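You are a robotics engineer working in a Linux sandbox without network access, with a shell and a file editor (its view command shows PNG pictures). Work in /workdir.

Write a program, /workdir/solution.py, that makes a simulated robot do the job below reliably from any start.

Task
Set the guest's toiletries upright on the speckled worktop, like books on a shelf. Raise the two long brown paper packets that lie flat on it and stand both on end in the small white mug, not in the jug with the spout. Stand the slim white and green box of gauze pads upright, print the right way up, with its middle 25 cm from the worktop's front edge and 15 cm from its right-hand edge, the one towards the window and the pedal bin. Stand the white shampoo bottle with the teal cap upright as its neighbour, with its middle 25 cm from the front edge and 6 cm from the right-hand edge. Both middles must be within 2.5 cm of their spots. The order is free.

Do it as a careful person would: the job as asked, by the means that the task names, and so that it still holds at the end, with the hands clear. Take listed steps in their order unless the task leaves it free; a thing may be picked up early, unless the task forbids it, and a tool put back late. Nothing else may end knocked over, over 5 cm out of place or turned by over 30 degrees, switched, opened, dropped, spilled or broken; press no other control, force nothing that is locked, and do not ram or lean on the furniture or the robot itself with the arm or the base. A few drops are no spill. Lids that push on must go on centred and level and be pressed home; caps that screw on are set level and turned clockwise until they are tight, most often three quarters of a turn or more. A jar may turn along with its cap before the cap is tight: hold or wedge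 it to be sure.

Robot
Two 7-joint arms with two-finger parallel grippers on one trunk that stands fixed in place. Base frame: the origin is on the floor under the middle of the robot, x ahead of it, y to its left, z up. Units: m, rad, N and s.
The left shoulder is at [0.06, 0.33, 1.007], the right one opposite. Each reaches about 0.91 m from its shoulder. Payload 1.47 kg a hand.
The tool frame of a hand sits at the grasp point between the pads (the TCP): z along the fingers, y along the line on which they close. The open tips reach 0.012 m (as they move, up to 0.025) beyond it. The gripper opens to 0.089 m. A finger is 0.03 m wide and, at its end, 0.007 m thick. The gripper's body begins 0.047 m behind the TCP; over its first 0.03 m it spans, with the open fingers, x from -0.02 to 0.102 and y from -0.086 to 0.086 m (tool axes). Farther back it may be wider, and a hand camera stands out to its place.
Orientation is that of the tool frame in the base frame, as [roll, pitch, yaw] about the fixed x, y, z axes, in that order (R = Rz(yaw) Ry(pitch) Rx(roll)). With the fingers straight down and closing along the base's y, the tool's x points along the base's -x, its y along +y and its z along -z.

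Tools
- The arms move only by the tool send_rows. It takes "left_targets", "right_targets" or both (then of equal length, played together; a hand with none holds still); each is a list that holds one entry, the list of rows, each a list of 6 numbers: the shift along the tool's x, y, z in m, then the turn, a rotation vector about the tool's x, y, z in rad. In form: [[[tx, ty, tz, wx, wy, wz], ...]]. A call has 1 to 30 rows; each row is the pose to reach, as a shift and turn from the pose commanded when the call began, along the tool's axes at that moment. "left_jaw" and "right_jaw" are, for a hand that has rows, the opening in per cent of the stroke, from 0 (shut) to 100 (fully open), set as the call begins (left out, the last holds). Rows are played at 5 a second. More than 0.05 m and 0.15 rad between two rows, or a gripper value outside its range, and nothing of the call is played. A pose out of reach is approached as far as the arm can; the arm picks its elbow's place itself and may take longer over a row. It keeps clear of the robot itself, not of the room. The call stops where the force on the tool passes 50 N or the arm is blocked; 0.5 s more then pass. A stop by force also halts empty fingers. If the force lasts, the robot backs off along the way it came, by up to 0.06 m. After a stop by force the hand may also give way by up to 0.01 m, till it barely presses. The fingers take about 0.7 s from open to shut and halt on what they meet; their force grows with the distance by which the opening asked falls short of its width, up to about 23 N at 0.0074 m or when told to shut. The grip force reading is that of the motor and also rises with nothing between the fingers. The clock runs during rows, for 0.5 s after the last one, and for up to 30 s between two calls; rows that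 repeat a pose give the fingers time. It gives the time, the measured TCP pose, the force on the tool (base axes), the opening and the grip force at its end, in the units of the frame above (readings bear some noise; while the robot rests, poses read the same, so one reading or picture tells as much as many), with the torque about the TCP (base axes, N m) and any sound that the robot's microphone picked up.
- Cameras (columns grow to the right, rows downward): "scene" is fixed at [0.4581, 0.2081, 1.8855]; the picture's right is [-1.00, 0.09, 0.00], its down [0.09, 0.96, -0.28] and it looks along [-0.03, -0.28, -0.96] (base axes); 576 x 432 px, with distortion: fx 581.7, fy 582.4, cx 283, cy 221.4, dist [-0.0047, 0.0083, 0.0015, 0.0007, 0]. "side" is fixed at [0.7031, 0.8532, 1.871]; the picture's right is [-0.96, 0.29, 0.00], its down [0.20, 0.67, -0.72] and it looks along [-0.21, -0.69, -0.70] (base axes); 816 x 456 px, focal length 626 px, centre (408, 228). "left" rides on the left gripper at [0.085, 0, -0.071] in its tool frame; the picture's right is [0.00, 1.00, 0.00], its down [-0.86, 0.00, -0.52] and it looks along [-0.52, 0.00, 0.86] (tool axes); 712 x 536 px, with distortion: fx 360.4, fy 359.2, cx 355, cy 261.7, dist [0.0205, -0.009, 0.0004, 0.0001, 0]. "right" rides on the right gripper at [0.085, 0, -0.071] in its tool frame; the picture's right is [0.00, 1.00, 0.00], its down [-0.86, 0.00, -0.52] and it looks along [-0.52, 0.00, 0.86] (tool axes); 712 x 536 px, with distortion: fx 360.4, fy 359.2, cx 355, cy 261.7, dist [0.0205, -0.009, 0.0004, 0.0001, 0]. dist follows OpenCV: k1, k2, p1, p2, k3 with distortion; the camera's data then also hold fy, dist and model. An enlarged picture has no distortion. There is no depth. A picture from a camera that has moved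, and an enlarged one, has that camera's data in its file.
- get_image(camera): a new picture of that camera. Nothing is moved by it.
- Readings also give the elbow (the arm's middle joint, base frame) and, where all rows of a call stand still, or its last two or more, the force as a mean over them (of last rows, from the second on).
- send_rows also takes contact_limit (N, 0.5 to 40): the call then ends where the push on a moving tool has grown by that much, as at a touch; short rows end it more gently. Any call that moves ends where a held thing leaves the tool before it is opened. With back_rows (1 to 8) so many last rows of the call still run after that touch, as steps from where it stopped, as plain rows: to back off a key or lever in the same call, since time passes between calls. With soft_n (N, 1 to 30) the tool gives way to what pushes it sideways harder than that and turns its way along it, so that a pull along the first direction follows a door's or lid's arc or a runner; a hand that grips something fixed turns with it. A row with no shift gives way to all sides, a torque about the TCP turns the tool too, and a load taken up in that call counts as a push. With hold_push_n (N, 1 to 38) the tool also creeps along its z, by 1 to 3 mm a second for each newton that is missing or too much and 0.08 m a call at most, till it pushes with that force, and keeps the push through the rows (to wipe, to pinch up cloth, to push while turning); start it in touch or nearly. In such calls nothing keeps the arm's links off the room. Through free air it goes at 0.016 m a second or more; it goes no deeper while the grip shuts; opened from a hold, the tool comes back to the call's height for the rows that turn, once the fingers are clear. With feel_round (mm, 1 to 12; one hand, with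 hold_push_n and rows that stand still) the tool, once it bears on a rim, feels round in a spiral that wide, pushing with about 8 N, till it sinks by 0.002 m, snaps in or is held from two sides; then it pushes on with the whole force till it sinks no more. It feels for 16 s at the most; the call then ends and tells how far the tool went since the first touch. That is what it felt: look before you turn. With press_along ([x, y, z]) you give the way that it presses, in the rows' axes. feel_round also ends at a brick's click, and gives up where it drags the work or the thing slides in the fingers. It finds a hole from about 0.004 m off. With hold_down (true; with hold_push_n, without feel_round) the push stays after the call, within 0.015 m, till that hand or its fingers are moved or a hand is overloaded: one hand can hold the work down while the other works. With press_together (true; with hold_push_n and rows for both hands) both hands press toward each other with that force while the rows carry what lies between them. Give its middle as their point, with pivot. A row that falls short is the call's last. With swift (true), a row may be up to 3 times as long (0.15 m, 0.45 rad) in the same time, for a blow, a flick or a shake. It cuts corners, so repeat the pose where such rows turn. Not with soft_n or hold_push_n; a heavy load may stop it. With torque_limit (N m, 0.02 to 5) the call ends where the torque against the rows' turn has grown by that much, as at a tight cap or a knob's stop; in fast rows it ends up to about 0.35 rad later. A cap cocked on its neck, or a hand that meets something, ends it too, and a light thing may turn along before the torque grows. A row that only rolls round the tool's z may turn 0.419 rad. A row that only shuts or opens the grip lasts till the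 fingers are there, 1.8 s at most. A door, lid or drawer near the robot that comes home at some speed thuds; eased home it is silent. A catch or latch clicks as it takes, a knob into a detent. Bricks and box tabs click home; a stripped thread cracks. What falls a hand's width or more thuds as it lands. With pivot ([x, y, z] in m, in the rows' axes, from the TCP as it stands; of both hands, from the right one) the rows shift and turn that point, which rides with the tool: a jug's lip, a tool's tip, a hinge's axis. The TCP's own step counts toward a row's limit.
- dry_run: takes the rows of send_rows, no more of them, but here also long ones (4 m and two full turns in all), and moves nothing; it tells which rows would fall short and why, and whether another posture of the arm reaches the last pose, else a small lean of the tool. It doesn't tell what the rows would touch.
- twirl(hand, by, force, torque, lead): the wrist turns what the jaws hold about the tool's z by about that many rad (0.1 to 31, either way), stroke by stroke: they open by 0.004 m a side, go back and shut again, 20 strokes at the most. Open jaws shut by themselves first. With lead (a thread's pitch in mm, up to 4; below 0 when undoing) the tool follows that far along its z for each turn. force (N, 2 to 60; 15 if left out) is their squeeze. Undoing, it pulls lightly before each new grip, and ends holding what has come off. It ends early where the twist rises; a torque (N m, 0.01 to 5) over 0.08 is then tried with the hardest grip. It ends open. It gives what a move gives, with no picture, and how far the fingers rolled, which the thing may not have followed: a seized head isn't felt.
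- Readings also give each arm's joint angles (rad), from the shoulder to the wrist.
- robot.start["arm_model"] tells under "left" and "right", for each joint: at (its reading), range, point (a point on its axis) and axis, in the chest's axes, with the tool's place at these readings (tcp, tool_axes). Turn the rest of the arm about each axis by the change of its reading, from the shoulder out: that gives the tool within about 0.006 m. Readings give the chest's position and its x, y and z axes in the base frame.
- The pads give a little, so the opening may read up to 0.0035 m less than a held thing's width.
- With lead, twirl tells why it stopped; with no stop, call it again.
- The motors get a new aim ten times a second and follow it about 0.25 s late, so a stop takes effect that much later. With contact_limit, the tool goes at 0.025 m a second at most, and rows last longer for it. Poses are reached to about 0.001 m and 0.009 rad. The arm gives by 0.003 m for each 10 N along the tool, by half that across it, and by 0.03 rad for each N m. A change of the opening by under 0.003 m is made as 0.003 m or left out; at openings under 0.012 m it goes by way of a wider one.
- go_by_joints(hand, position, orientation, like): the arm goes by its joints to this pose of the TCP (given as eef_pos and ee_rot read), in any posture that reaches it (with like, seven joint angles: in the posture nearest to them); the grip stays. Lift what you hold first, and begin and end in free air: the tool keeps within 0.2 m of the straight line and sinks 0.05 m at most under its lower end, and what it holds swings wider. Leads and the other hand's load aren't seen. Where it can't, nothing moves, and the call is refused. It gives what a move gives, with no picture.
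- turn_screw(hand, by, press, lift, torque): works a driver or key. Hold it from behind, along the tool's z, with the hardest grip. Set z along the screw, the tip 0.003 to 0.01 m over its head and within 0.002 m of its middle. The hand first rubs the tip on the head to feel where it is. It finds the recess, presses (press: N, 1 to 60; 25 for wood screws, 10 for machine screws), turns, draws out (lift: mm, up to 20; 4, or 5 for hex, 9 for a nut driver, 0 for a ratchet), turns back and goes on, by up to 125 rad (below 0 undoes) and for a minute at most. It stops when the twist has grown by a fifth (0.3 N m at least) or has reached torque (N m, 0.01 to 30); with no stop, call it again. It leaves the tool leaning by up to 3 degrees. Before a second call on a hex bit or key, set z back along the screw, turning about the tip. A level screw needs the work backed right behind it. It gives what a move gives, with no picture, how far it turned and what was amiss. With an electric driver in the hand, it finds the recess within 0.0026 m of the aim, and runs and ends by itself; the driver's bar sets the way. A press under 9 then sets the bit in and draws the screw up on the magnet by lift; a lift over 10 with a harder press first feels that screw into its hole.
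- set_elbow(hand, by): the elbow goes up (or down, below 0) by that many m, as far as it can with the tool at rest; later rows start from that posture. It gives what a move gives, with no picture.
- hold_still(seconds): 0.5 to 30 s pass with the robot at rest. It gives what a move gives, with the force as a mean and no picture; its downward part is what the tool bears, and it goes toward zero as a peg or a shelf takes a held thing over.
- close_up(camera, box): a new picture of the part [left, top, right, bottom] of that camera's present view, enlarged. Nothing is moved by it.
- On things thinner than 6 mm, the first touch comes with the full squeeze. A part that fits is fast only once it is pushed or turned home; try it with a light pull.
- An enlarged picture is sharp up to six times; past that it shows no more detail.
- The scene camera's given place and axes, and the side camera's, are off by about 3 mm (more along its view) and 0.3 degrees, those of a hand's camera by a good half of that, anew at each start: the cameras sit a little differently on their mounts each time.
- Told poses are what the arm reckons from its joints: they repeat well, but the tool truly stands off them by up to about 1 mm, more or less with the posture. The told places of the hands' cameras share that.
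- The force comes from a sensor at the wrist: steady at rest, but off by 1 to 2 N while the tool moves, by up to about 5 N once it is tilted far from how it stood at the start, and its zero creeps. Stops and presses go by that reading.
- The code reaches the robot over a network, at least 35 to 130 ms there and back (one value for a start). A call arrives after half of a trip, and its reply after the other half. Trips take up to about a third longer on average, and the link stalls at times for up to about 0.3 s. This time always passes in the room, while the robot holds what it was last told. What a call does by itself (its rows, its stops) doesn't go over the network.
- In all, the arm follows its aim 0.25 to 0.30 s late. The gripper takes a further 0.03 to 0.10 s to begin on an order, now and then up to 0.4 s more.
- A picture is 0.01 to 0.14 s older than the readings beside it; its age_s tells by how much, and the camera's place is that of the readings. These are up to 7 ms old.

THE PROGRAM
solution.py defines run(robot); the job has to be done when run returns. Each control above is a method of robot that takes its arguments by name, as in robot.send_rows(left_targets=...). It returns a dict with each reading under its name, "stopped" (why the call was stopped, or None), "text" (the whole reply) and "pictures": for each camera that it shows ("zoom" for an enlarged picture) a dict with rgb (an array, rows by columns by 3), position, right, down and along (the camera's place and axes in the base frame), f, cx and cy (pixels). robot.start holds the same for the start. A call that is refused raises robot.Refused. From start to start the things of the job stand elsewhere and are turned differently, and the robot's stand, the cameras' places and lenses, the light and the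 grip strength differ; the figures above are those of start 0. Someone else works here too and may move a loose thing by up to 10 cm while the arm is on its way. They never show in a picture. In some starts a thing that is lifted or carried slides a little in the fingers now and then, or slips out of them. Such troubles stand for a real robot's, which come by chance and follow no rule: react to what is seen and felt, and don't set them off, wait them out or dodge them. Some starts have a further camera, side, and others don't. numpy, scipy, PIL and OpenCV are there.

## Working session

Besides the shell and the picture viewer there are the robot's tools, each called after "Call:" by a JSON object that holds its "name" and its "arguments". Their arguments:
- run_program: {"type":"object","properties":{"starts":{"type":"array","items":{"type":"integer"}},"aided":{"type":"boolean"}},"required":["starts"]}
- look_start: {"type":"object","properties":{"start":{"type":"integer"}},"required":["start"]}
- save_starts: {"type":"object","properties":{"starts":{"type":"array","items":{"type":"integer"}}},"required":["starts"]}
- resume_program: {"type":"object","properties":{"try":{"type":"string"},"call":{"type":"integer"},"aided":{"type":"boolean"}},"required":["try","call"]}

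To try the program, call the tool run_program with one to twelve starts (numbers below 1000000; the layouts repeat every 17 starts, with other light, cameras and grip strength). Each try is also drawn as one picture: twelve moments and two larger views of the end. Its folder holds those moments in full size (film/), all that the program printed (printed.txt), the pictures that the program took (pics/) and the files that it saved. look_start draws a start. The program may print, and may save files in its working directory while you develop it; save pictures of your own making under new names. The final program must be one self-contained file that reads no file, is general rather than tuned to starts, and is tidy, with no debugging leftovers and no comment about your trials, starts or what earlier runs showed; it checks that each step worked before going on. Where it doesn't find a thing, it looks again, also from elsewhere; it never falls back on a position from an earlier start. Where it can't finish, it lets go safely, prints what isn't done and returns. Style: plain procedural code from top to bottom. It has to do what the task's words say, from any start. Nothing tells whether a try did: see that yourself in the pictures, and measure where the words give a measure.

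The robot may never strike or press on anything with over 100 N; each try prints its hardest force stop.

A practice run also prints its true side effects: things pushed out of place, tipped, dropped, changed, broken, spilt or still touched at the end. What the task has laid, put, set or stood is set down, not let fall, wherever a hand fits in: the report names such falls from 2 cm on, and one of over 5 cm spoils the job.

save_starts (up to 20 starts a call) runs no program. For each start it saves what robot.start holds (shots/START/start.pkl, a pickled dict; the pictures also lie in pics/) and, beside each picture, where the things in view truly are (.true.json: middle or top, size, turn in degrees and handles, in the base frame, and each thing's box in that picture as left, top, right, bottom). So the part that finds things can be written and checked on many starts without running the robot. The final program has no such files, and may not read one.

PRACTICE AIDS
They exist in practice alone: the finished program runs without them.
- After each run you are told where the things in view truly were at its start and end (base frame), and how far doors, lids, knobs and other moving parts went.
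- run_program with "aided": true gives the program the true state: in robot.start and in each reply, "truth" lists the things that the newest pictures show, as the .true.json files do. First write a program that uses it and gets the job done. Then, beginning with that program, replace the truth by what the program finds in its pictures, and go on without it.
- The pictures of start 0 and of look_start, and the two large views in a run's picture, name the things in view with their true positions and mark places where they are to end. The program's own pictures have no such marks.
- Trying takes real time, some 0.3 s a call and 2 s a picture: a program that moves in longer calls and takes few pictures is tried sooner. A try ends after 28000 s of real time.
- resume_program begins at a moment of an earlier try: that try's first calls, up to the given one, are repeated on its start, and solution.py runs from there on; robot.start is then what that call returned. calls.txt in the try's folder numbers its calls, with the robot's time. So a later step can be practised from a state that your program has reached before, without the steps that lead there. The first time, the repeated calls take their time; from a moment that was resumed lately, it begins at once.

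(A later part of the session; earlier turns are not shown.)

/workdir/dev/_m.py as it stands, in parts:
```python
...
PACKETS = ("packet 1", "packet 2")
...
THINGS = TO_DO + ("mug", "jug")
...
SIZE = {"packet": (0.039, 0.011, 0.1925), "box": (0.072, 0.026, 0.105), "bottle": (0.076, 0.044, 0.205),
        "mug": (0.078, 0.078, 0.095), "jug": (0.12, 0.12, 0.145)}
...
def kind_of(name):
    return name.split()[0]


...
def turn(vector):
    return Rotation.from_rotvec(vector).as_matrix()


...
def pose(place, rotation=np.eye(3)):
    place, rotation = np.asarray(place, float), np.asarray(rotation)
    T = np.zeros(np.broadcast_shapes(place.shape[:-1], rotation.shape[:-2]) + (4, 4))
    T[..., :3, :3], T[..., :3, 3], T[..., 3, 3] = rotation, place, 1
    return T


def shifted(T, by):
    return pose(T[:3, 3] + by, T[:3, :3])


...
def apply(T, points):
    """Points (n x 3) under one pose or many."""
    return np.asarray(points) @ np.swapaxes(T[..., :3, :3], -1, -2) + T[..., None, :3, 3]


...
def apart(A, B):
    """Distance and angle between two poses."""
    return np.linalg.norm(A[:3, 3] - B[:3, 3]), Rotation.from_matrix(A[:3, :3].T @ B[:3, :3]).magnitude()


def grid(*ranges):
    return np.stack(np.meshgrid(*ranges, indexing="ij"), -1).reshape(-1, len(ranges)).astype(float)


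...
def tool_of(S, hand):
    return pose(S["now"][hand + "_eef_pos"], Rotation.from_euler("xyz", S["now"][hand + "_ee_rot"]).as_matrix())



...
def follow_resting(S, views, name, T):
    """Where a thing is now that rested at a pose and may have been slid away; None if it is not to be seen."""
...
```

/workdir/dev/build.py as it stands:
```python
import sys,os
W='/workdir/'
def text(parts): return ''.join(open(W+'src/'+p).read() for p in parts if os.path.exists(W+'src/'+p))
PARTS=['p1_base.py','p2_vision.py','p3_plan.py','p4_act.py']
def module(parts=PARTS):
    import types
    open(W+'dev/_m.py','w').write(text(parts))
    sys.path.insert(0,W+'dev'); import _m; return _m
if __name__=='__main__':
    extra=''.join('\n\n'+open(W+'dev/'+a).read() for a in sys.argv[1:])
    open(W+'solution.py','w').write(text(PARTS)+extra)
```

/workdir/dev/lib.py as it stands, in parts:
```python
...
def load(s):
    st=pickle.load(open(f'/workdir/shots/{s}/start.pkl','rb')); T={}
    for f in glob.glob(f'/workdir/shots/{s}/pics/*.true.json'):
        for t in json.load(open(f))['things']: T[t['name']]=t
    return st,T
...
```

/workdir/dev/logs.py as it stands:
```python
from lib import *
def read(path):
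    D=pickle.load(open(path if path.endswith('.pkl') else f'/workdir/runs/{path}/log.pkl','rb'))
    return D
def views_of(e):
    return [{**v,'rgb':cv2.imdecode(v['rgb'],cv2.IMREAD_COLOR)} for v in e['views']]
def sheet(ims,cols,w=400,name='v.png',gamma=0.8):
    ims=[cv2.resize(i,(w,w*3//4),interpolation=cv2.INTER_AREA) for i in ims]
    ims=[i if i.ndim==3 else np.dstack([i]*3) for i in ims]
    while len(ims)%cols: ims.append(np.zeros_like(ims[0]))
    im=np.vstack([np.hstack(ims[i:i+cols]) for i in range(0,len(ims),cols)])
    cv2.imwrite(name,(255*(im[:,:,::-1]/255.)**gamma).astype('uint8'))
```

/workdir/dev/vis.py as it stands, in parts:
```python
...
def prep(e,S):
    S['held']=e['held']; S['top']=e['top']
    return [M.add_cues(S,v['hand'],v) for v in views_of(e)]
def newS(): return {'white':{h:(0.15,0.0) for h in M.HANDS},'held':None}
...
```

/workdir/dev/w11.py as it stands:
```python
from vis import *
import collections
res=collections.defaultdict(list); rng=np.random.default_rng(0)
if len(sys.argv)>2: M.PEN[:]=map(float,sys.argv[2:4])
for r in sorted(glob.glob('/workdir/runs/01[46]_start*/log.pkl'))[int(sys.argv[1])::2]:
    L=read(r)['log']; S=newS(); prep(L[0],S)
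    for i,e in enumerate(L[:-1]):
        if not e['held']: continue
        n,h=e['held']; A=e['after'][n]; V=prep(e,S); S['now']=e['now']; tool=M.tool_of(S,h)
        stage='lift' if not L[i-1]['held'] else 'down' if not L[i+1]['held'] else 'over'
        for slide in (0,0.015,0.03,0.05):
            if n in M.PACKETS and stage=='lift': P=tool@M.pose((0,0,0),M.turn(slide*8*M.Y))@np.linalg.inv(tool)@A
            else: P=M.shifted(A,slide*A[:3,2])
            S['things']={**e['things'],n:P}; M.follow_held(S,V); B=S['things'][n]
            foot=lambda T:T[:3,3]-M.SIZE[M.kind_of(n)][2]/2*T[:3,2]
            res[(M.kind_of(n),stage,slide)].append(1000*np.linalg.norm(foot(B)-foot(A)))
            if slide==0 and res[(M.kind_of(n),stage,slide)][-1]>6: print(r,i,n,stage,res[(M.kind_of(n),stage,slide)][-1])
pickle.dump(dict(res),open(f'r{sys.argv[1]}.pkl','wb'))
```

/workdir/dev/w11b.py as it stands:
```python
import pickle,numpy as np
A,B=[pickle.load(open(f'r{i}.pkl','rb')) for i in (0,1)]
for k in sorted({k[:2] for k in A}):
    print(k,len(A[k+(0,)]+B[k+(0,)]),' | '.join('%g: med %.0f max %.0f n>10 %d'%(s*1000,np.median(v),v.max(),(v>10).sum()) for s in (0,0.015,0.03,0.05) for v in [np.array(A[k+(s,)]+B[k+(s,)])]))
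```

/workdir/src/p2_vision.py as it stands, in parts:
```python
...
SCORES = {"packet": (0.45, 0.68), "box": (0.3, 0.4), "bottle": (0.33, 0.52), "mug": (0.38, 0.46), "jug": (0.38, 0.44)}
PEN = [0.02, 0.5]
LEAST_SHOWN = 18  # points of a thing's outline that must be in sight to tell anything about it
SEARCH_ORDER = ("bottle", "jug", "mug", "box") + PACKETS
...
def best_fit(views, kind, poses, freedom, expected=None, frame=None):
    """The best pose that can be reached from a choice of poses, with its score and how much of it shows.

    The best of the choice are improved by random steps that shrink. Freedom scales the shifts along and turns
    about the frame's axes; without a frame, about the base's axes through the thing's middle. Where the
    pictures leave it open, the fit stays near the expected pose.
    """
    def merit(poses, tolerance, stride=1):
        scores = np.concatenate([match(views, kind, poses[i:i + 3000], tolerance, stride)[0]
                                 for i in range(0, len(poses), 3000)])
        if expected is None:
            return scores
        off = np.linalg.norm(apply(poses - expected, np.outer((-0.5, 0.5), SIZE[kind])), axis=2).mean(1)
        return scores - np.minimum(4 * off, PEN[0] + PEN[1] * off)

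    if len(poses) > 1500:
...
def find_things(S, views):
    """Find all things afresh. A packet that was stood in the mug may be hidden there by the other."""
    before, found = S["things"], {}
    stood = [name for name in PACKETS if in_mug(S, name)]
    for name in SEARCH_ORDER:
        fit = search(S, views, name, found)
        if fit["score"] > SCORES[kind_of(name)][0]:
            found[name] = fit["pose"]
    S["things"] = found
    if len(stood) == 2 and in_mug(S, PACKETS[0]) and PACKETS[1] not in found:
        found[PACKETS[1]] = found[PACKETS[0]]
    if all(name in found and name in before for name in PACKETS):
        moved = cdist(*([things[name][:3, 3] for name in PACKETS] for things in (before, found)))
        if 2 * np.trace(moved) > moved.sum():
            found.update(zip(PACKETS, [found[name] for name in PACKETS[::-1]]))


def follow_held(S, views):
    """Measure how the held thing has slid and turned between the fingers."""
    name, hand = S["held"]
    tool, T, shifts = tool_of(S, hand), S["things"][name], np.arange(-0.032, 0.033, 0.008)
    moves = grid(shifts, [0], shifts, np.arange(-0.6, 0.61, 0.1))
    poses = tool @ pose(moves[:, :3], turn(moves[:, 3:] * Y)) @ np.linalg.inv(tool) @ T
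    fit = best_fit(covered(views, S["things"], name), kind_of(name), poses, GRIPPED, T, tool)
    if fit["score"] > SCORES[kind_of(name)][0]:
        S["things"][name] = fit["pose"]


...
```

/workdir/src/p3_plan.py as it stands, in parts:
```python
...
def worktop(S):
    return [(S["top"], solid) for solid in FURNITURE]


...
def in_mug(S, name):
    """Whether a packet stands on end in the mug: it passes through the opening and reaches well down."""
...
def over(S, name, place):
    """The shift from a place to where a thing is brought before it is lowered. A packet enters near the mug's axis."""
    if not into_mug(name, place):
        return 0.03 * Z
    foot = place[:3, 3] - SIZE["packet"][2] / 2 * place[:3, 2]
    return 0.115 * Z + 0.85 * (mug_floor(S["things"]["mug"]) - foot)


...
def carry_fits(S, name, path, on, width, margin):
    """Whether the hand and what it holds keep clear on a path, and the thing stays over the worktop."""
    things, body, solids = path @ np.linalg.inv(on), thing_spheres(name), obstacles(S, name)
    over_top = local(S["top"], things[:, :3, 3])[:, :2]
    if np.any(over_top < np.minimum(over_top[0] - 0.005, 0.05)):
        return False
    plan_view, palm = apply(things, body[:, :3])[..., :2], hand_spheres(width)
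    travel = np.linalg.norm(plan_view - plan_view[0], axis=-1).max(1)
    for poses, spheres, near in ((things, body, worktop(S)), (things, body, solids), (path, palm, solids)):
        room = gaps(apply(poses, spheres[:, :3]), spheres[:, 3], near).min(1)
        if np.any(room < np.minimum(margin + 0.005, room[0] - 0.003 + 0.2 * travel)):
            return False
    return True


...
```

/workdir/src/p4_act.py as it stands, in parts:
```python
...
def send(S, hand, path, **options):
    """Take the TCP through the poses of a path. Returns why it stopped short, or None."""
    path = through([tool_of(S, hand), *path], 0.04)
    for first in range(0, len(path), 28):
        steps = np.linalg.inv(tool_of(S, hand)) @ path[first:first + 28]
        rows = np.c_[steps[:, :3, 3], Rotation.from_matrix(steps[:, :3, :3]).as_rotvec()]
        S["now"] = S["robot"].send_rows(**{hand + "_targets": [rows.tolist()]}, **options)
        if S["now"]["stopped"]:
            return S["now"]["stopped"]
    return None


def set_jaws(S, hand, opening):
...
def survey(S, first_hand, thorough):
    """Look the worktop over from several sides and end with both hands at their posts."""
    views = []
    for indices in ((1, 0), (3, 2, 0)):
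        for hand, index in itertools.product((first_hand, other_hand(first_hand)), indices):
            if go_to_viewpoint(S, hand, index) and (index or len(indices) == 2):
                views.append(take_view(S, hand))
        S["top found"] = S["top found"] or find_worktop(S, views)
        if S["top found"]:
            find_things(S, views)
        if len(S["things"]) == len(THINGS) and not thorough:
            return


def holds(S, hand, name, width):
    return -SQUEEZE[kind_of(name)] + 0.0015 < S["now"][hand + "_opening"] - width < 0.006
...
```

View /workdir/dev/v.png

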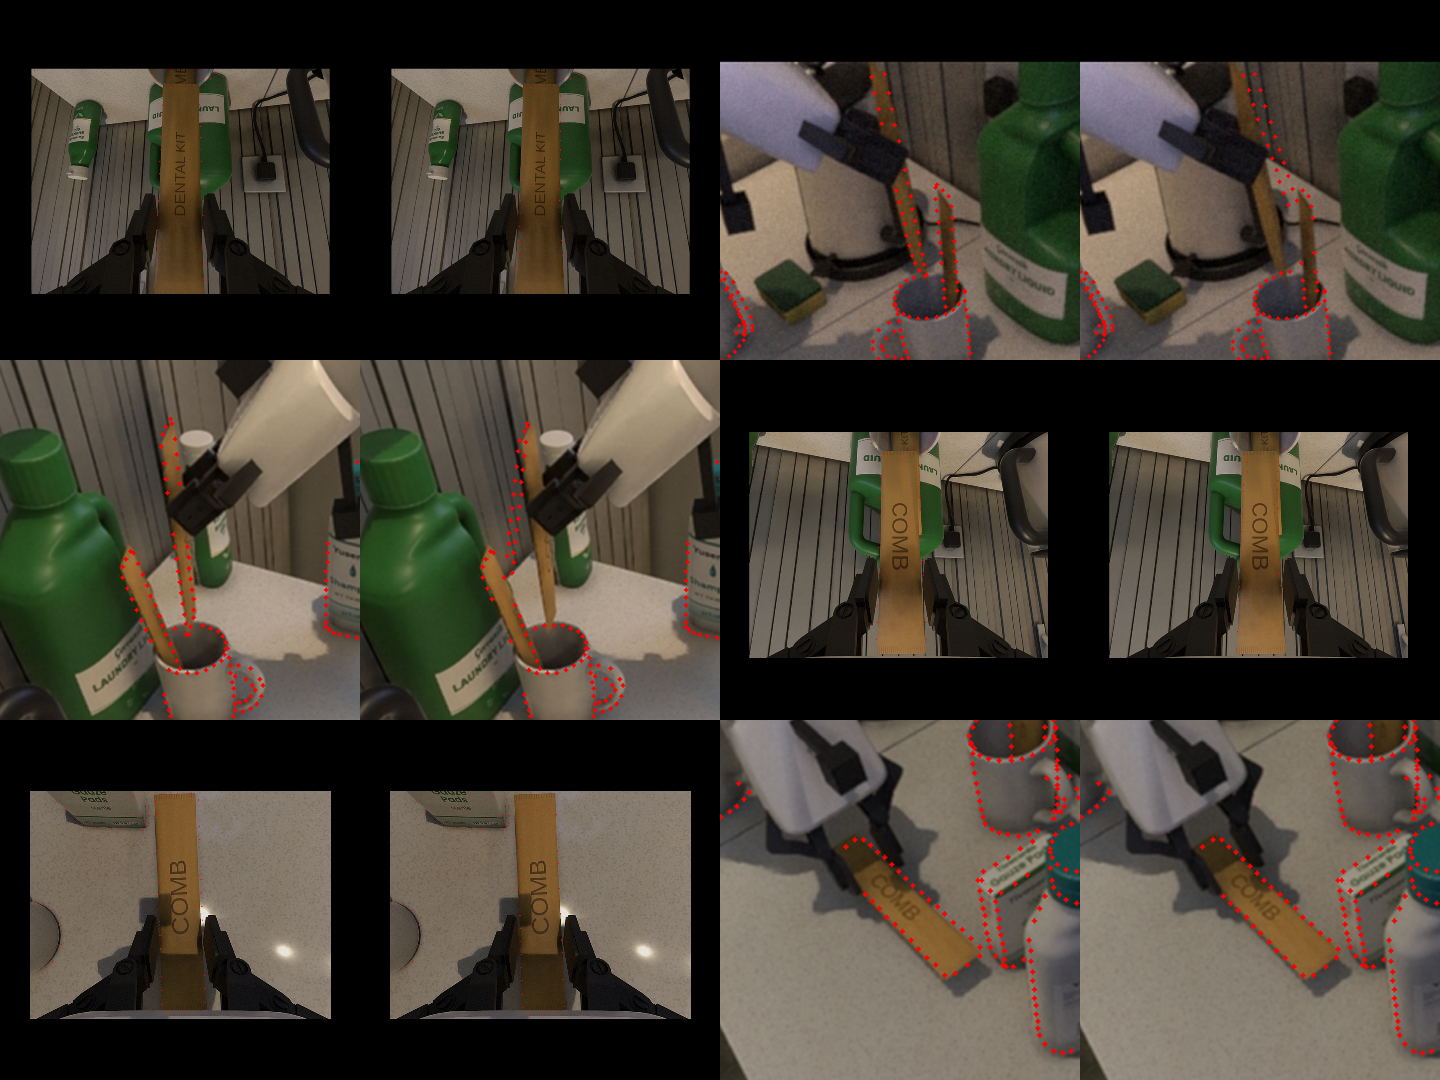

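```bash
cd /workdir; python - <<'EOF'
p='src/p2_vision.py'; s=open(p).read()
old="""        off = np.linalg.norm(apply(poses - expected, np.outer((-0.5, 0.5), SIZE[kind])), axis=2).mean(1)
        return scores - np.minimum(4 * off, PEN[0] + PEN[1] * off)
"""
new="""        off = apply(poses - expected, np.outer((-0.5, 0.5), SIZE[kind])) @ expected[:3, :3]
        return scores - np.linalg.norm(off * (4, 4, PEN[0]), axis=2).mean(1)
"""
assert old in s
s=s.replace(old,new)
old="""    tool, T, shifts = tool_of(S, hand), S["things"][name], np.arange(-0.032, 0.033, 0.008)
    moves = grid(shifts, [0], shifts, np.arange(-0.6, 0.61, 0.1))
    poses = tool @ pose(moves[:, :3], turn(moves[:, 3:] * Y)) @ np.linalg.inv(tool) @ T
"""
new="""    tool, T, shifts = tool_of(S, hand), S["things"][name], np.arange(-0.032, 0.033, 0.008)
    moves = grid(shifts, [0], shifts, np.arange(-0.6, 0.61, 0.1))
    poses = np.concatenate([tool @ pose(moves[:, :3], turn(moves[:, 3:] * Y)) @ np.linalg.inv(tool) @ T,
                            T @ pose(grid([0], [0], np.arange(-0.06, 0.061, 0.004)))])
"""
assert old in s
s=s.replace(old,new)
open(p,'w').write(s)
EOF
cd dev; export OMP_NUM_THREADS=1 OPENBLAS_NUM_THREADS=1; for pen in 1.0 0.5; do (python w11.py 0 $pen 0.5 & (sleep 2; python w11.py 1 $pen 0.5); wait); python w11b.py; done
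```

```text
/workdir/runs/016_start79/log.pkl 31 packet 1 down 6.207332726464135
/workdir/runs/016_start88/log.pkl 25 packet 2 lift 11.829174961928445
('bottle', 'down') 12 0: med 0 max 0 n>10 0 | 15: med 1 max 9 n>10 0 | 30: med 1 max 1 n>10 0 | 50: med 1 max 3 n>10 0
('bottle', 'lift') 12 0: med 0 max 0 n>10 0 | 15: med 1 max 15 n>10 3 | 30: med 4 max 30 n>10 3 | 50: med 4 max 50 n>10 3
('bottle', 'over') 12 0: med 0 max 0 n>10 0 | 15: med 0 max 3 n>10 0 | 30: med 1 max 3 n>10 0 | 50: med 1 max 3 n>10 0
('box', 'down') 12 0: med 0 max 1 n>10 0 | 15: med 1 max 3 n>10 0 | 30: med 1 max 1 n>10 0 | 50: med 1 max 2 n>10 0
('box', 'lift') 12 0: med 0 max 1 n>10 0 | 15: med 2 max 3 n>10 0 | 30: med 1 max 3 n>10 0 | 50: med 1 max 3 n>10 0
('box', 'over') 19 0: med 0 max 3 n>10 0 | 15: med 1 max 3 n>10 0 | 30: med 1 max 4 n>10 0 | 50: med 1 max 5 n>10 0
('packet', 'down') 24 0: med 0 max 6 n>10 0 | 15: med 2 max 24 n>10 3 | 30: med 5 max 52 n>10 8 | 50: med 2 max 62 n>10 10
('packet', 'lift') 27 0: med 0 max 12 n>10 1 | 15: med 2 max 10 n>10 1 | 30: med 2 max 12 n>10 1 | 50: med 1 max 5 n>10 0
('packet', 'over') 24 0: med 0 max 5 n>10 0 | 15: med 1 max 12 n>10 3 | 30: med 2 max 51 n>10 5 | 50: med 2 max 53 n>10 5
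/workdir/runs/016_start79/log.pkl 31 packet 1 down 6.388945590291476
/workdir/runs/014_start55/log.pkl 19 packet 2 over 7.210685066050538
/workdir/runs/016_start88/log.pkl 25 packet 2 lift 11.829174961928445
('bottle', 'down') 12 0: med 0 max 0 n>10 0 | 15: med 0 max 2 n>10 0 | 30: med 1 max 3 n>10 0 | 50: med 1 max 3 n>10 0
('bottle', 'lift') 12 0: med 0 max 0 n>10 0 | 15: med 3 max 15 n>10 3 | 30: med 3 max 30 n>10 3 | 50: med 2 max 50 n>10 3
('bottle', 'over') 12 0: med 0 max 0 n>10 0 | 15: med 1 max 2 n>10 0 | 30: med 1 max 4 n>10 0 | 50: med 1 max 3 n>10 0
('box', 'down') 12 0: med 0 max 1 n>10 0 | 15: med 1 max 2 n>10 0 | 30: med 1 max 2 n>10 0 | 50: med 1 max 2 n>10 0
('box', 'lift') 12 0: med 0 max 1 n>10 0 | 15: med 2 max 2 n>10 0 | 30: med 1 max 2 n>10 0 | 50: med 1 max 3 n>10 0
('box', 'over') 19 0: med 0 max 1 n>10 0 | 15: med 1 max 3 n>10 0 | 30: med 1 max 3 n>10 0 | 50: med 1 max 3 n>10 0
('packet', 'down') 24 0: med 0 max 6 n>10 0 | 15: med 1 max 51 n>10 4 | 30: med 2 max 52 n>10 6 | 50: med 3 max 65 n>10 7
('packet', 'lift') 27 0: med 0 max 12 n>10 1 | 15: med 2 max 10 n>10 1 | 30: med 2 max 12 n>10 1 | 50: med 1 max 40 n>10 2
('packet', 'over') 24 0: med 0 max 7 n>10 0 | 15: med 1 max 13 n>10 2 | 30: med 1 max 43 n>10 2 | 50: med 1 max 53 n>10 2
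```

```bash
cd /workdir; python - <<'EOF'
def edit(p,*pairs):
    s=open(p).read()
    for old,new in pairs:
        assert s.count(old)==1,(p,old,s.count(old))
        s=s.replace(old,new)
    open(p,'w').write(s)
edit('src/p2_vision.py',
 ("PEN = [0.02, 0.5]\n",""),
 ("(4, 4, PEN[0])","(4, 4, 0.7)"),
 ("""pictures leave it open, the fit stays near the expected pose.""","""pictures leave it open, the fit stays near the expected pose; least so lengthwise, where only the ends tell."""),
 ('''    """Find all things afresh. A packet that was stood in the mug may be hidden there by the other."""
    before, found = S["things"], {}
    stood = [name for name in PACKETS if in_mug(S, name)]
''','''    """Find all things afresh. The two packets look alike, so each keeps the name of the nearer one before."""
    before, found = S["things"], {}
'''),
 ('''    if len(stood) == 2 and in_mug(S, PACKETS[0]) and PACKETS[1] not in found:
        found[PACKETS[1]] = found[PACKETS[0]]
''',''))
edit('src/p4_act.py',
 ('''        S["now"] = S["robot"].send_rows(**{hand + "_targets": [rows.tolist()]}, **options)
        if S["now"]["stopped"]:
''','''        try:
            S["now"] = S["robot"].send_rows(**{hand + "_targets": [rows.tolist()]}, **options)
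        except S["robot"].Refused:
            return "refused"
        if S["now"]["stopped"]:
'''),
 ('''    """Look the worktop over from several sides and end with both hands at their posts."""
    views = []
''','''    """Look the worktop over from several sides and end with both hands at their posts.

    Of two packets that were stood in the mug, one may be hidden there by the other from all sides.
    """
    views, both_stood = [], all(in_mug(S, name) for name in PACKETS)
'''),
 ('''        if len(S["things"]) == len(THINGS) and not thorough:
            return
''','''        if len(S["things"]) == len(THINGS) and not thorough:
            return
    if both_stood and in_mug(S, PACKETS[0]):
        S["things"].setdefault(PACKETS[1], S["things"][PACKETS[0]])
'''))
edit('src/p3_plan.py',
 ("return 0.115 * Z + 0.85","return 0.13 * Z + 0.85"),
 ('''    """Whether the hand and what it holds keep clear on a path, and the thing stays over the worktop."""
''','''    """Whether the hand and what it holds, even if that sags, keep clear on a path and stay over the worktop."""
'''),
 ('''    for poses, spheres, near in ((things, body, worktop(S)), (things, body, solids), (path, palm, solids)):
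''','''    sagged = pose(-0.02 * Z) @ things
    for poses, spheres, near in ((things, body, worktop(S)), (sagged, body, solids), (path, palm, solids)):
'''))
EOF
cd dev; sed -i 's/^if len(sys.argv)>2: M.PEN.*$//' w11.py; export OMP_NUM_THREADS=1 OPENBLAS_NUM_THREADS=1; time (python t8.py 0 1 2 3 4 5 6 7 8 > a.txt & (sleep 2; python t8.py 9 10 11 12 13 14 15 16 > b.txt); wait); cat a.txt b.txt
```

```text
0 True box:r c0.0 az0/0->0/0 0s | bottle:r c0.1 az90/-45->-0/-45 0s | packet 1:l c0.0 az-16/45->-15/-44 0s | packet 2:l c0.0 az2/45->-15/-46 1s
1 True bottle:r c0.1 az90/-45->-0/-45 0s | packet 1:l c0.2 az9/45->-15/-44 0s | box:r c0.1 az0/20->0/20 0s | packet 2:r c0.1 az0/35->-15/-57 0s
2 True box:r c0.1 az0/20->0/20 0s | bottle:r c0.1 az90/-45->-0/-45 0s | packet 1:l c0.0 az-2/45->15/-43 0s | packet 2:r c0.3 az-7/25->15/-66 0s
3 True box:r c0.1 az0/20->0/20 0s | bottle:r c0.1 az90/-45->-0/-45 0s | packet 1:l c0.1 az-87/35->15/-54 0s | packet 2:r c0.1 az0/35->15/-56 0s
4 True bottle:r c0.1 az90/-45->-0/-45 0s | packet 1:r c0.0 az57/45->15/-43 0s | box:r c0.1 az0/20->0/20 0s | packet 2:r c0.0 az0/45->15/-47 0s
5 True box:r c0.1 az0/20->0/20 0s | bottle:r c0.0 az90/60->-0/60 0s | packet 1:r c0.0 az0/45->15/-44 0s | packet 2:r c0.0 az-1/45->15/-47 0s
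6 True box:r c0.1 az0/20->0/20 0s | bottle:r c0.0 az90/60->-0/60 0s | packet 1:l c0.0 az41/45->-0/-44 0s | packet 2:r c0.3 az0/25->-0/-67 3s
7 True box:r c0.1 az180/20->-0/20 0s | bottle:r c0.1 az-90/-45->0/-45 1s | packet 1:l c0.3 az-90/25->15/-64 0s | packet 2:r c0.0 az0/45->15/-47 0s
8 True box:r c0.1 az0/20->180/20 1s | bottle:r c0.0 az90/60->-0/60 0s | packet 1:l c0.0 az-8/45->-15/-44 0s | packet 2:r c0.3 az0/25->-15/-67 3s
9 True bottle:r c0.1 az90/-45->-0/-45 1s | box:r c0.1 az0/20->0/20 0s | packet 1:r c0.0 az16/45->15/-43 0s | packet 2:r c0.3 az0/25->15/-67 0s
10 True box:r c0.1 az0/20->0/20 0s | packet 1:l c0.0 az-43/45->15/-44 0s | bottle:r c0.1 az90/-45->-0/-45 0s | packet 2:r c0.0 az0/45->15/-47 0s
11 True box:r c0.3 az180/-20->-0/-20 0s | bottle:r c0.1 az-90/-45->0/-45 2s | packet 2:r c0.1 az0/35->15/-54 0s | packet 1:r c0.8 az-5/45->15/-46 0s
12 True bottle:r c0.0 az90/60->-0/60 0s | packet 1:l c0.4 az-77/35->-0/-53 0s | box:r c0.1 az0/20->0/20 0s | packet 2:r c0.1 az-1/35->-0/-57 1s
13 True box:r c0.3 az0/20->0/20 0s | bottle:r c0.0 az90/60->-0/60 0s | packet 1:l c0.0 az0/45->-15/-44 0s | packet 2:l c0.8 az-2/10->-15/-82 9s
14 True box:r c0.0 az0/0->0/0 1s | bottle:r c0.1 az90/-45->-0/-45 1s | packet 1:l c0.5 az18/45->-0/-44 0s | packet 2:l c0.0 az23/45->-0/-47 0s
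15 True box:r c0.0 az0/0->0/0 0s | bottle:r c0.1 az-90/-45->0/-45 0s | packet 1:l c0.0 az-8/45->-15/-44 0s | packet 2:l c0.1 az0/35->-15/-57 3s
16 True box:r c0.1 az0/20->0/20 0s | bottle:r c0.0 az90/60->-0/60 0s | packet 1:l c0.0 az-3/45->-0/-44 0s | packet 2:r c0.1 az0/35->-0/-57 1s
real	0m26.100s
user	0m35.954s
sys	0m1.482s
```

```bash
cd /workdir/dev; cat > w14.py <<'EOF'
# resting things: new follow_resting against what was logged, and with a simulated lengthwise shift
from vis import *
import collections
res=collections.defaultdict(list)
for r in sorted(glob.glob('/workdir/runs/01[456]_start*/log.pkl'))[int(sys.argv[1])::2]:
    L=read(r)['log']; S=newS(); prep(L[0],S)
    for i,e in enumerate(L[:-1]):
        if e['search']: continue
        V=prep(e,S); S['now']=e['now']
        for n in M.TO_DO:
            if n not in e['things'] or (e['held'] and e['held'][0]==n): continue
            A=e['after'][n]
            if abs(A[2,2])>0.3: continue
            S['things']=dict(e['after'])
            B=M.follow_resting(S,V,n,A)
            d=1000*M.apart(A,B)[0] if B is not None else 99
            res[(M.kind_of(n),'rest',0)].append(d)
            if d>5: print(r.split('/')[3],i,n,'%.0f'%d)
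            if n in M.PACKETS and i%3==0:
                for s in (0.015,0.03,0.05):
                    B=M.follow_resting(S,V,n,M.shifted(A,s*A[:3,2]*(1 if i%2 else -1)))
                    res[(M.kind_of(n),'rest',s)].append(1000*M.apart(A,B)[0] if B is not None else 99)
pickle.dump(dict(res),open(f'r{sys.argv[1]}.pkl','wb'))
EOF
export OMP_NUM_THREADS=1 OPENBLAS_NUM_THREADS=1; time (python w14.py 0 & (sleep 2; python w14.py 1); wait); python - <<'EOF'
import pickle,numpy as np
A,B=[pickle.load(open(f'r{i}.pkl','rb')) for i in (0,1)]
for k in sorted(set(A)|set(B)):
    v=np.array(A.get(k,[])+B.get(k,[])); print(k,len(v),'med %.1f max %.0f n>8 %d'%(np.median(v),v.max(),(v>8).sum()))
EOF
```

```text
('bottle', 'rest', 0) 33 med 0.0 max 0 n>8 0
('box', 'rest', 0) 19 med 0.0 max 3 n>8 0
('packet', 'rest', 0) 592 med 0.0 max 4 n>8 0
('packet', 'rest', 0.015) 195 med 3.0 max 15 n>8 82
('packet', 'rest', 0.03) 195 med 1.5 max 30 n>8 3
('packet', 'rest', 0.05) 195 med 1.5 max 50 n>8 7
real	1m28.580s
user	2m43.180s
sys	0m2.058s
```

```bash
cd /workdir/dev; python build.py hook.py; cd ..; awk 'length>120{print FILENAME": "FNR}' src/*.py; python -c "import ast;ast.parse(open('solution.py').read())"
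```

```text
(no output)
```

Call:
{"name": "run_program", "arguments": {"starts": [101,103,114,116,110,115], "aided": false}}

```text
start 101: the program ran to its end; ended at 291 s after 171 calls; force stops 0; side effects: none; picture: runs/017_start101/film.png
truly, at the start (base frame, m): dental kit packet middle [0.46, 0.16, 0.776], turned -90.0 degrees; mug middle [0.634, 0.066, 0.817], turned 172.0 degrees; comb packet middle [0.459, 0.014, 0.774], turned -93.0 degrees; shampoo bottle middle [0.482, -0.179, 0.867], turned -90.0 degrees; wash cupboard worktop top [0.609, -0.012, 0.77], turned -90.0 degrees; box of gauze pads middle [0.42, -0.08, 0.822], turned 0.0 degrees; shampoo bottle flip lid middle [0.482, -0.179, 0.97], turned to -0.0 degrees (shut 0.0, open 150.0); white jug middle [0.45, 0.292, 0.843], turned -60.0 degrees; kettle lid middle [0.711, 0.329, 0.985], turned to -0.0 degrees (shut 0.0, open 82.0); shower gel bottle flip lid middle [0.8, -0.2, 0.95], turned to -0.0 degrees (shut 0.0, open 150.0); lid middle [0.8, 0.05, 1.036], turned -90.0 degrees
truly, at the end (base frame, m): dental kit packet middle [0.676, 0.074, 0.862], turned 121.0 degrees; mug middle [0.634, 0.066, 0.817], turned 172.0 degrees; comb packet middle [0.662, 0.067, 0.865], turned 94.0 degrees; shampoo bottle middle [0.577, -0.181, 0.867], turned 178.0 degrees; wash cupboard worktop top [0.609, -0.012, 0.77], turned -90.0 degrees; box of gauze pads middle [0.58, -0.091, 0.822], turned 1.0 degrees; shampoo bottle flip lid middle [0.577, -0.181, 0.97], turned to -0.0 degrees (shut 0.0, open 150.0); white jug middle [0.45, 0.292, 0.843], turned -60.0 degrees; kettle lid middle [0.711, 0.329, 0.985], turned to -0.0 degrees (shut 0.0, open 82.0)
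truly, parts that move: shampoo bottle flip lid turns from 0 (shut) to 150 (open) degrees: -0 at the start, -0 to -0 on the way, -0 at the end; kettle lid turns from 0 (shut) to 82 (open) degrees: -0 at the start, -0 to -0 on the way, -0 at the end; shower gel bottle flip lid turns from 0 (shut) to 150 (open) degrees: -0 at the start, -0 to -0 on the way, -0 at the end; kettle switch turns from 0 (shut) to 14 (open) degrees: 0 at the start, 0 to 0 on the way, 0 at the end; wash cupboard drawer slides from 0 (shut) to 415 (open) mm: 0 at the start, 0 to 0 on the way, 0 at the end; top drawer unit drawer slides from 0 (shut) to 415 (open) mm: 0 at the start, 0 to 0 on the way, 0 at the end; spray bottle trigger turns from 0 (shut) to 20 (open) degrees: -0 at the start, -0 to -0 on the way, -0 at the end
Both packets stand in the mug, box and bottle on their spots.
['box', 'bottle', 'packet 1', 'packet 2'] cpu 55 looks 30 leans [30, 19]

start 103: the program ran to its end; ended at 343 s after 207 calls; force stops 0; side effects: none; picture: runs/017_start103/film.png
truly, at the start (base frame, m): dental kit packet middle [0.41, 0.16, 0.776], turned -90.0 degrees; mug middle [0.601, 0.028, 0.817], turned 177.0 degrees; comb packet middle [0.561, -0.089, 0.774], turned -81.0 degrees; shampoo bottle middle [0.433, -0.184, 0.867], turned -90.0 degrees; wash cupboard worktop top [0.559, -0.012, 0.77], turned -90.0 degrees; box of gauze pads middle [0.404, 0.002, 0.822], turned 0.0 degrees; shampoo bottle flip lid middle [0.433, -0.184, 0.97], turned to -0.0 degrees (shut 0.0, open 150.0); white jug middle [0.4, 0.292, 0.843], turned -60.0 degrees; shower gel bottle flip lid middle [0.75, -0.2, 0.95], turned to -0.0 degrees (shut 0.0, open 150.0); kettle lid middle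 [0.661, 0.329, 0.985], turned to -0.0 degrees (shut 0.0, open 82.0); lid middle [0.75, 0.05, 1.036], turned -90.0 degrees; kettle switch middle [0.563, 0.277, 0.808], turned to 0.0 degrees (shut 0.0, open 14.0); sponge middle [0.515, 0.3, 0.786]; shower gel bottle middle [0.75, -0.2, 0.858], turned -80.0 degrees; kettle middle [0.66, 0.301, 0.884], turned -90.0 degrees; laundry detergent middle [0.75, 0.05, 0.911], turned -90.0 degrees
truly, at the end (base frame, m): dental kit packet middle [0.647, 0.037, 0.874], turned 109.0 degrees; mug middle [0.601, 0.028, 0.817], turned 177.0 degrees; comb packet middle [0.592, 0.035, 0.863], turned 73.0 degrees; shampoo bottle middle [0.536, -0.168, 0.867], turned -177.0 degrees; wash cupboard worktop top [0.559, -0.012, 0.77], turned -90.0 degrees; box of gauze pads middle [0.527, -0.082, 0.822], turned 0.0 degrees; shampoo bottle flip lid middle [0.536, -0.168, 0.97], turned to -0.0 degrees (shut 0.0, open 150.0); white jug middle [0.4, 0.292, 0.843], turned -60.0 degrees; kettle lid middle [0.661, 0.329, 0.985], turned to -0.0 degrees (shut 0.0, open 82.0)
truly, parts that move: shampoo bottle flip lid turns from 0 (shut) to 150 (open) degrees: -0 at the start, -0 to -0 on the way, -0 at the end; shower gel bottle flip lid turns from 0 (shut) to 150 (open) degrees: -0 at the start, -0 to -0 on the way, -0 at the end; kettle lid turns from 0 (shut) to 82 (open) degrees: -0 at the start, -0 to -0 on the way, -0 at the end; kettle switch turns from 0 (shut) to 14 (open) degrees: 0 at the start, 0 to 0 on the way, 0 at the end; spray bottle trigger turns from 0 (shut) to 20 (open) degrees: -0 at the start, -0 to -0 on the way, -0 at the end; wash cupboard drawer slides from 0 (shut) to 415 (open) mm: 0 at the start, 0 to 0 on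 the way, 0 at the end; top drawer unit drawer slides from 0 (shut) to 415 (open) mm: 0 at the start, 0 to 0 on the way, 0 at the end
Both packets stand in the mug, box and bottle on their spots.
['bottle', 'packet 1', 'packet 2(lost)', 'packet 2', 'box'] cpu 64 looks 35 leans [4, 28]

start 114: the program ran to its end; ended at 299 s after 175 calls; force stops 0; side effects: none; picture: runs/017_start114/film.png
truly, at the start (base frame, m): dental kit packet middle [0.452, 0.14, 0.776], turned -91.0 degrees; mug middle [0.671, 0.064, 0.817], turned -165.0 degrees; comb packet middle [0.531, 0.001, 0.774], turned 13.0 degrees; shampoo bottle middle [0.489, -0.188, 0.867], turned -90.0 degrees; wash cupboard worktop top [0.609, -0.012, 0.77], turned -90.0 degrees; box of gauze pads middle [0.432, 0.013, 0.822], turned 0.0 degrees; shampoo bottle flip lid middle [0.489, -0.188, 0.97], turned to -0.0 degrees (shut 0.0, open 150.0); white jug middle [0.45, 0.292, 0.843], turned -60.0 degrees; lid middle [0.8, 0.05, 1.036], turned -90.0 degrees; kettle lid middle [0.711, 0.329, 0.985], turned to -0.0 degrees (shut 0.0, open 82.0)
truly, at the end (base frame, m): dental kit packet middle [0.716, 0.078, 0.874], turned 110.0 degrees; mug middle [0.671, 0.064, 0.817], turned -165.0 degrees; comb packet middle [0.662, 0.066, 0.86], turned -88.0 degrees; shampoo bottle middle [0.579, -0.181, 0.867], turned -177.0 degrees; wash cupboard worktop top [0.609, -0.012, 0.77], turned -90.0 degrees; box of gauze pads middle [0.575, -0.084, 0.822], turned -1.0 degrees; shampoo bottle flip lid middle [0.579, -0.181, 0.97], turned to -0.0 degrees (shut 0.0, open 150.0); white jug middle [0.45, 0.292, 0.843], turned -60.0 degrees; kettle lid middle [0.711, 0.329, 0.985],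 turned to -0.0 degrees (shut 0.0, open 82.0)
truly, parts that move: shampoo bottle flip lid turns from 0 (shut) to 150 (open) degrees: -0 at the start, -0 to -0 on the way, -0 at the end; kettle lid turns from 0 (shut) to 82 (open) degrees: -0 at the start, -0 to -0 on the way, -0 at the end; kettle switch turns from 0 (shut) to 14 (open) degrees: 0 at the start, 0 to 0 on the way, 0 at the end; shower gel bottle flip lid turns from 0 (shut) to 150 (open) degrees: -0 at the start, -0 to -0 on the way, -0 at the end; wash cupboard drawer slides from 0 (shut) to 415 (open) mm: 0 at the start, 0 to 0 on the way, 0 at the end; spray bottle trigger turns from 0 (shut) to 20 (open) degrees: -0 at the start, -0 to -0 on the way, -0 at the end; top drawer unit drawer slides from 0 (shut) to 415 (open) mm: 0 at the start, 0 to 0 on the way, 0 at the end
Both packets stand in the mug, box and bottle on their spots.
['bottle', 'packet 1', 'box', 'packet 2'] cpu 57 looks 31 leans [33, 1]

start 116: the program ran to its end; ended at 289 s after 169 calls; force stops 0; side effects: none; picture: runs/017_start116/film.png
truly, at the start (base frame, m): dental kit packet middle [0.417, 0.084, 0.776], turned -67.0 degrees; mug middle [0.681, 0.1, 0.817], turned -113.0 degrees; comb packet middle [0.581, -0.04, 0.774], turned 108.0 degrees; shampoo bottle middle [0.528, -0.153, 0.867], turned -90.0 degrees; wash cupboard worktop top [0.609, -0.012, 0.77], turned -90.0 degrees; box of gauze pads middle [0.41, -0.092, 0.822], turned 0.0 degrees; shampoo bottle flip lid middle [0.528, -0.153, 0.97], turned to -0.0 degrees (shut 0.0, open 150.0); white jug middle [0.45, 0.292, 0.843], turned -60.0 degrees; kettle lid middle [0.711, 0.329, 0.985], turned to -0.0 degrees (shut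 0.0, open 82.0); kettle switch middle [0.613, 0.277, 0.808], turned to 0.0 degrees (shut 0.0, open 14.0); sponge middle [0.565, 0.3, 0.786]; lid middle [0.8, 0.05, 1.036], turned -90.0 degrees
truly, at the end (base frame, m): dental kit packet middle [0.716, 0.126, 0.874], turned 106.0 degrees; mug middle [0.681, 0.1, 0.817], turned -113.0 degrees; comb packet middle [0.66, 0.12, 0.872], turned -90.0 degrees; shampoo bottle middle [0.58, -0.187, 0.867], turned -148.0 degrees; wash cupboard worktop top [0.609, -0.012, 0.77], turned -90.0 degrees; box of gauze pads middle [0.594, -0.095, 0.822], turned 151.0 degrees; shampoo bottle flip lid middle [0.58, -0.187, 0.97], turned to -0.0 degrees (shut 0.0, open 150.0); white jug middle [0.45, 0.292, 0.843], turned -60.0 degrees; kettle lid middle [0.711, 0.329, 0.985], turned to -0.0 degrees (shut 0.0, open 82.0)
truly, parts that move: shampoo bottle flip lid turns from 0 (shut) to 150 (open) degrees: -0 at the start, -0 to -0 on the way, -0 at the end; kettle lid turns from 0 (shut) to 82 (open) degrees: -0 at the start, -0 to -0 on the way, -0 at the end; kettle switch turns from 0 (shut) to 14 (open) degrees: 0 at the start, 0 to 0 on the way, 0 at the end; shower gel bottle flip lid turns from 0 (shut) to 150 (open) degrees: -0 at the start, -0 to -0 on the way, -0 at the end; wash cupboard drawer slides from 0 (shut) to 415 (open) mm: 0 at the start, 0 to 0 on the way, 0 at the end; top drawer unit drawer slides from 0 (shut) to 415 (open) mm: 0 at the start, 0 to 0 on the way, 0 at the end
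Both packets stand in the mug, box and bottle on their spots.
['box', 'bottle', 'packet 1', 'packet 2'] cpu 59 looks 30 leans [2, 3]

start 110: the program ran to its end; ended at 349 s after 198 calls; force stops 0; side effects: none; picture: runs/017_start110/film.png
truly, at the start (base frame, m): dental kit packet middle [0.46, 0.16, 0.776], turned -90.0 degrees; mug middle [0.646, 0.029, 0.817], turned 118.0 degrees; comb packet middle [0.426, 0.003, 0.774], turned -98.0 degrees; shampoo bottle middle [0.501, -0.157, 0.867], turned -90.0 degrees; wash cupboard worktop top [0.609, -0.012, 0.77], turned -90.0 degrees; box of gauze pads middle [0.434, -0.079, 0.822], turned 0.0 degrees; shampoo bottle flip lid middle [0.501, -0.157, 0.97], turned to -0.0 degrees (shut 0.0, open 150.0); white jug middle [0.45, 0.292, 0.843], turned -60.0 degrees; kettle lid middle [0.711, 0.329, 0.985], turned to -0.0 degrees (shut 0.0, open 82.0)
truly, at the end (base frame, m): dental kit packet middle [0.625, 0.014, 0.874], turned 92.0 degrees; mug middle [0.646, 0.029, 0.817], turned 118.0 degrees; comb packet middle [0.682, 0.007, 0.872], turned 76.0 degrees; shampoo bottle middle [0.58, -0.183, 0.867], turned 173.0 degrees; wash cupboard worktop top [0.609, -0.012, 0.77], turned -90.0 degrees; box of gauze pads middle [0.595, -0.095, 0.822], turned 0.0 degrees; shampoo bottle flip lid middle [0.58, -0.183, 0.97], turned to -0.0 degrees (shut 0.0, open 150.0); white jug middle [0.45, 0.292, 0.843], turned -60.0 degrees; kettle lid middle [0.711, 0.329, 0.985], turned to -0.0 degrees (shut 0.0, open 82.0)
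truly, parts that move: shampoo bottle flip lid turns from 0 (shut) to 150 (open) degrees: -0 at the start, -0 to -0 on the way, -0 at the end; kettle lid turns from 0 (shut) to 82 (open) degrees: -0 at the start, -0 to -0 on the way, -0 at the end; kettle switch turns from 0 (shut) to 14 (open) degrees: 0 at the start, 0 to 0 on the way, 0 at the end; shower gel bottle flip lid turns from 0 (shut) to 150 (open) degrees: -0 at the start, -0 to -0 on the way, -0 at the end; wash cupboard drawer slides from 0 (shut) to 415 (open) mm: 0 at the start, 0 to 0 on the way, 0 at the end; top drawer unit drawer slides from 0 (shut) to 415 (open) mm: 0 at the start, 0 to 0 on the way, 0 at the end
Both packets stand in the mug, box and bottle on their spots.
['box', 'bottle', 'packet 1(x)', 'packet 2', 'packet 1'] cpu 67 looks 34 leans [2, 2]

start 115: the program ran to its end; ended at 301 s after 171 calls; force stops 0; side effects: none; picture: runs/017_start115/film.png
truly, at the start (base frame, m): dental kit packet middle [0.442, 0.137, 0.776], turned -93.0 degrees; mug middle [0.639, 0.04, 0.817], turned 139.0 degrees; comb packet middle [0.46, 0.06, 0.774], turned -90.0 degrees; shampoo bottle middle [0.473, -0.18, 0.867], turned -90.0 degrees; wash cupboard worktop top [0.609, -0.012, 0.77], turned -90.0 degrees; box of gauze pads middle [0.44, -0.093, 0.822], turned 0.0 degrees; shampoo bottle flip lid middle [0.473, -0.18, 0.97], turned to -0.0 degrees (shut 0.0, open 150.0); white jug middle [0.45, 0.292, 0.843], turned -60.0 degrees; kettle lid middle [0.711, 0.329, 0.985], turned to -0.0 degrees (shut 0.0, open 82.0)
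truly, at the end (base frame, m): dental kit packet middle [0.624, 0.035, 0.872], turned 78.0 degrees; mug middle [0.639, 0.04, 0.817], turned 140.0 degrees; comb packet middle [0.682, 0.025, 0.872], turned 81.0 degrees; shampoo bottle middle [0.578, -0.181, 0.867], turned 178.0 degrees; wash cupboard worktop top [0.609, -0.012, 0.77], turned -90.0 degrees; box of gauze pads middle [0.582, -0.093, 0.822], turned 0.0 degrees; shampoo bottle flip lid middle [0.578, -0.181, 0.97], turned to -0.0 degrees (shut 0.0, open 150.0); white jug middle [0.45, 0.292, 0.843], turned -60.0 degrees; kettle lid middle [0.711, 0.329, 0.985], turned to -0.0 degrees (shut 0.0, open 82.0)
truly, parts that move: shampoo bottle flip lid turns from 0 (shut) to 150 (open) degrees: -0 at the start, -0 to -0 on the way, -0 at the end; kettle lid turns from 0 (shut) to 82 (open) degrees: -0 at the start, -0 to -0 on the way, -0 at the end; kettle switch turns from 0 (shut) to 14 (open) degrees: 0 at the start, 0 to 0 on the way, 0 at the end; shower gel bottle flip lid turns from 0 (shut) to 150 (open) degrees: -0 at the start, -0 to -0 on the way, -0 at the end; wash cupboard drawer slides from 0 (shut) to 415 (open) mm: 0 at the start, 0 to 0 on the way, 0 at the end; spray bottle trigger turns from 0 (shut) to 20 (open) degrees: -0 at the start, -0 to -0 on the way, -0 at the end; top drawer unit drawer slides from 0 (shut) to 415 (open) mm: 0 at the start, 0 to 0 on the way, 0 at the end
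Both packets stand in the mug, box and bottle on their spots.
['box', 'bottle', 'packet 1', 'packet 2'] cpu 58 looks 30 leans [3, 12]
```

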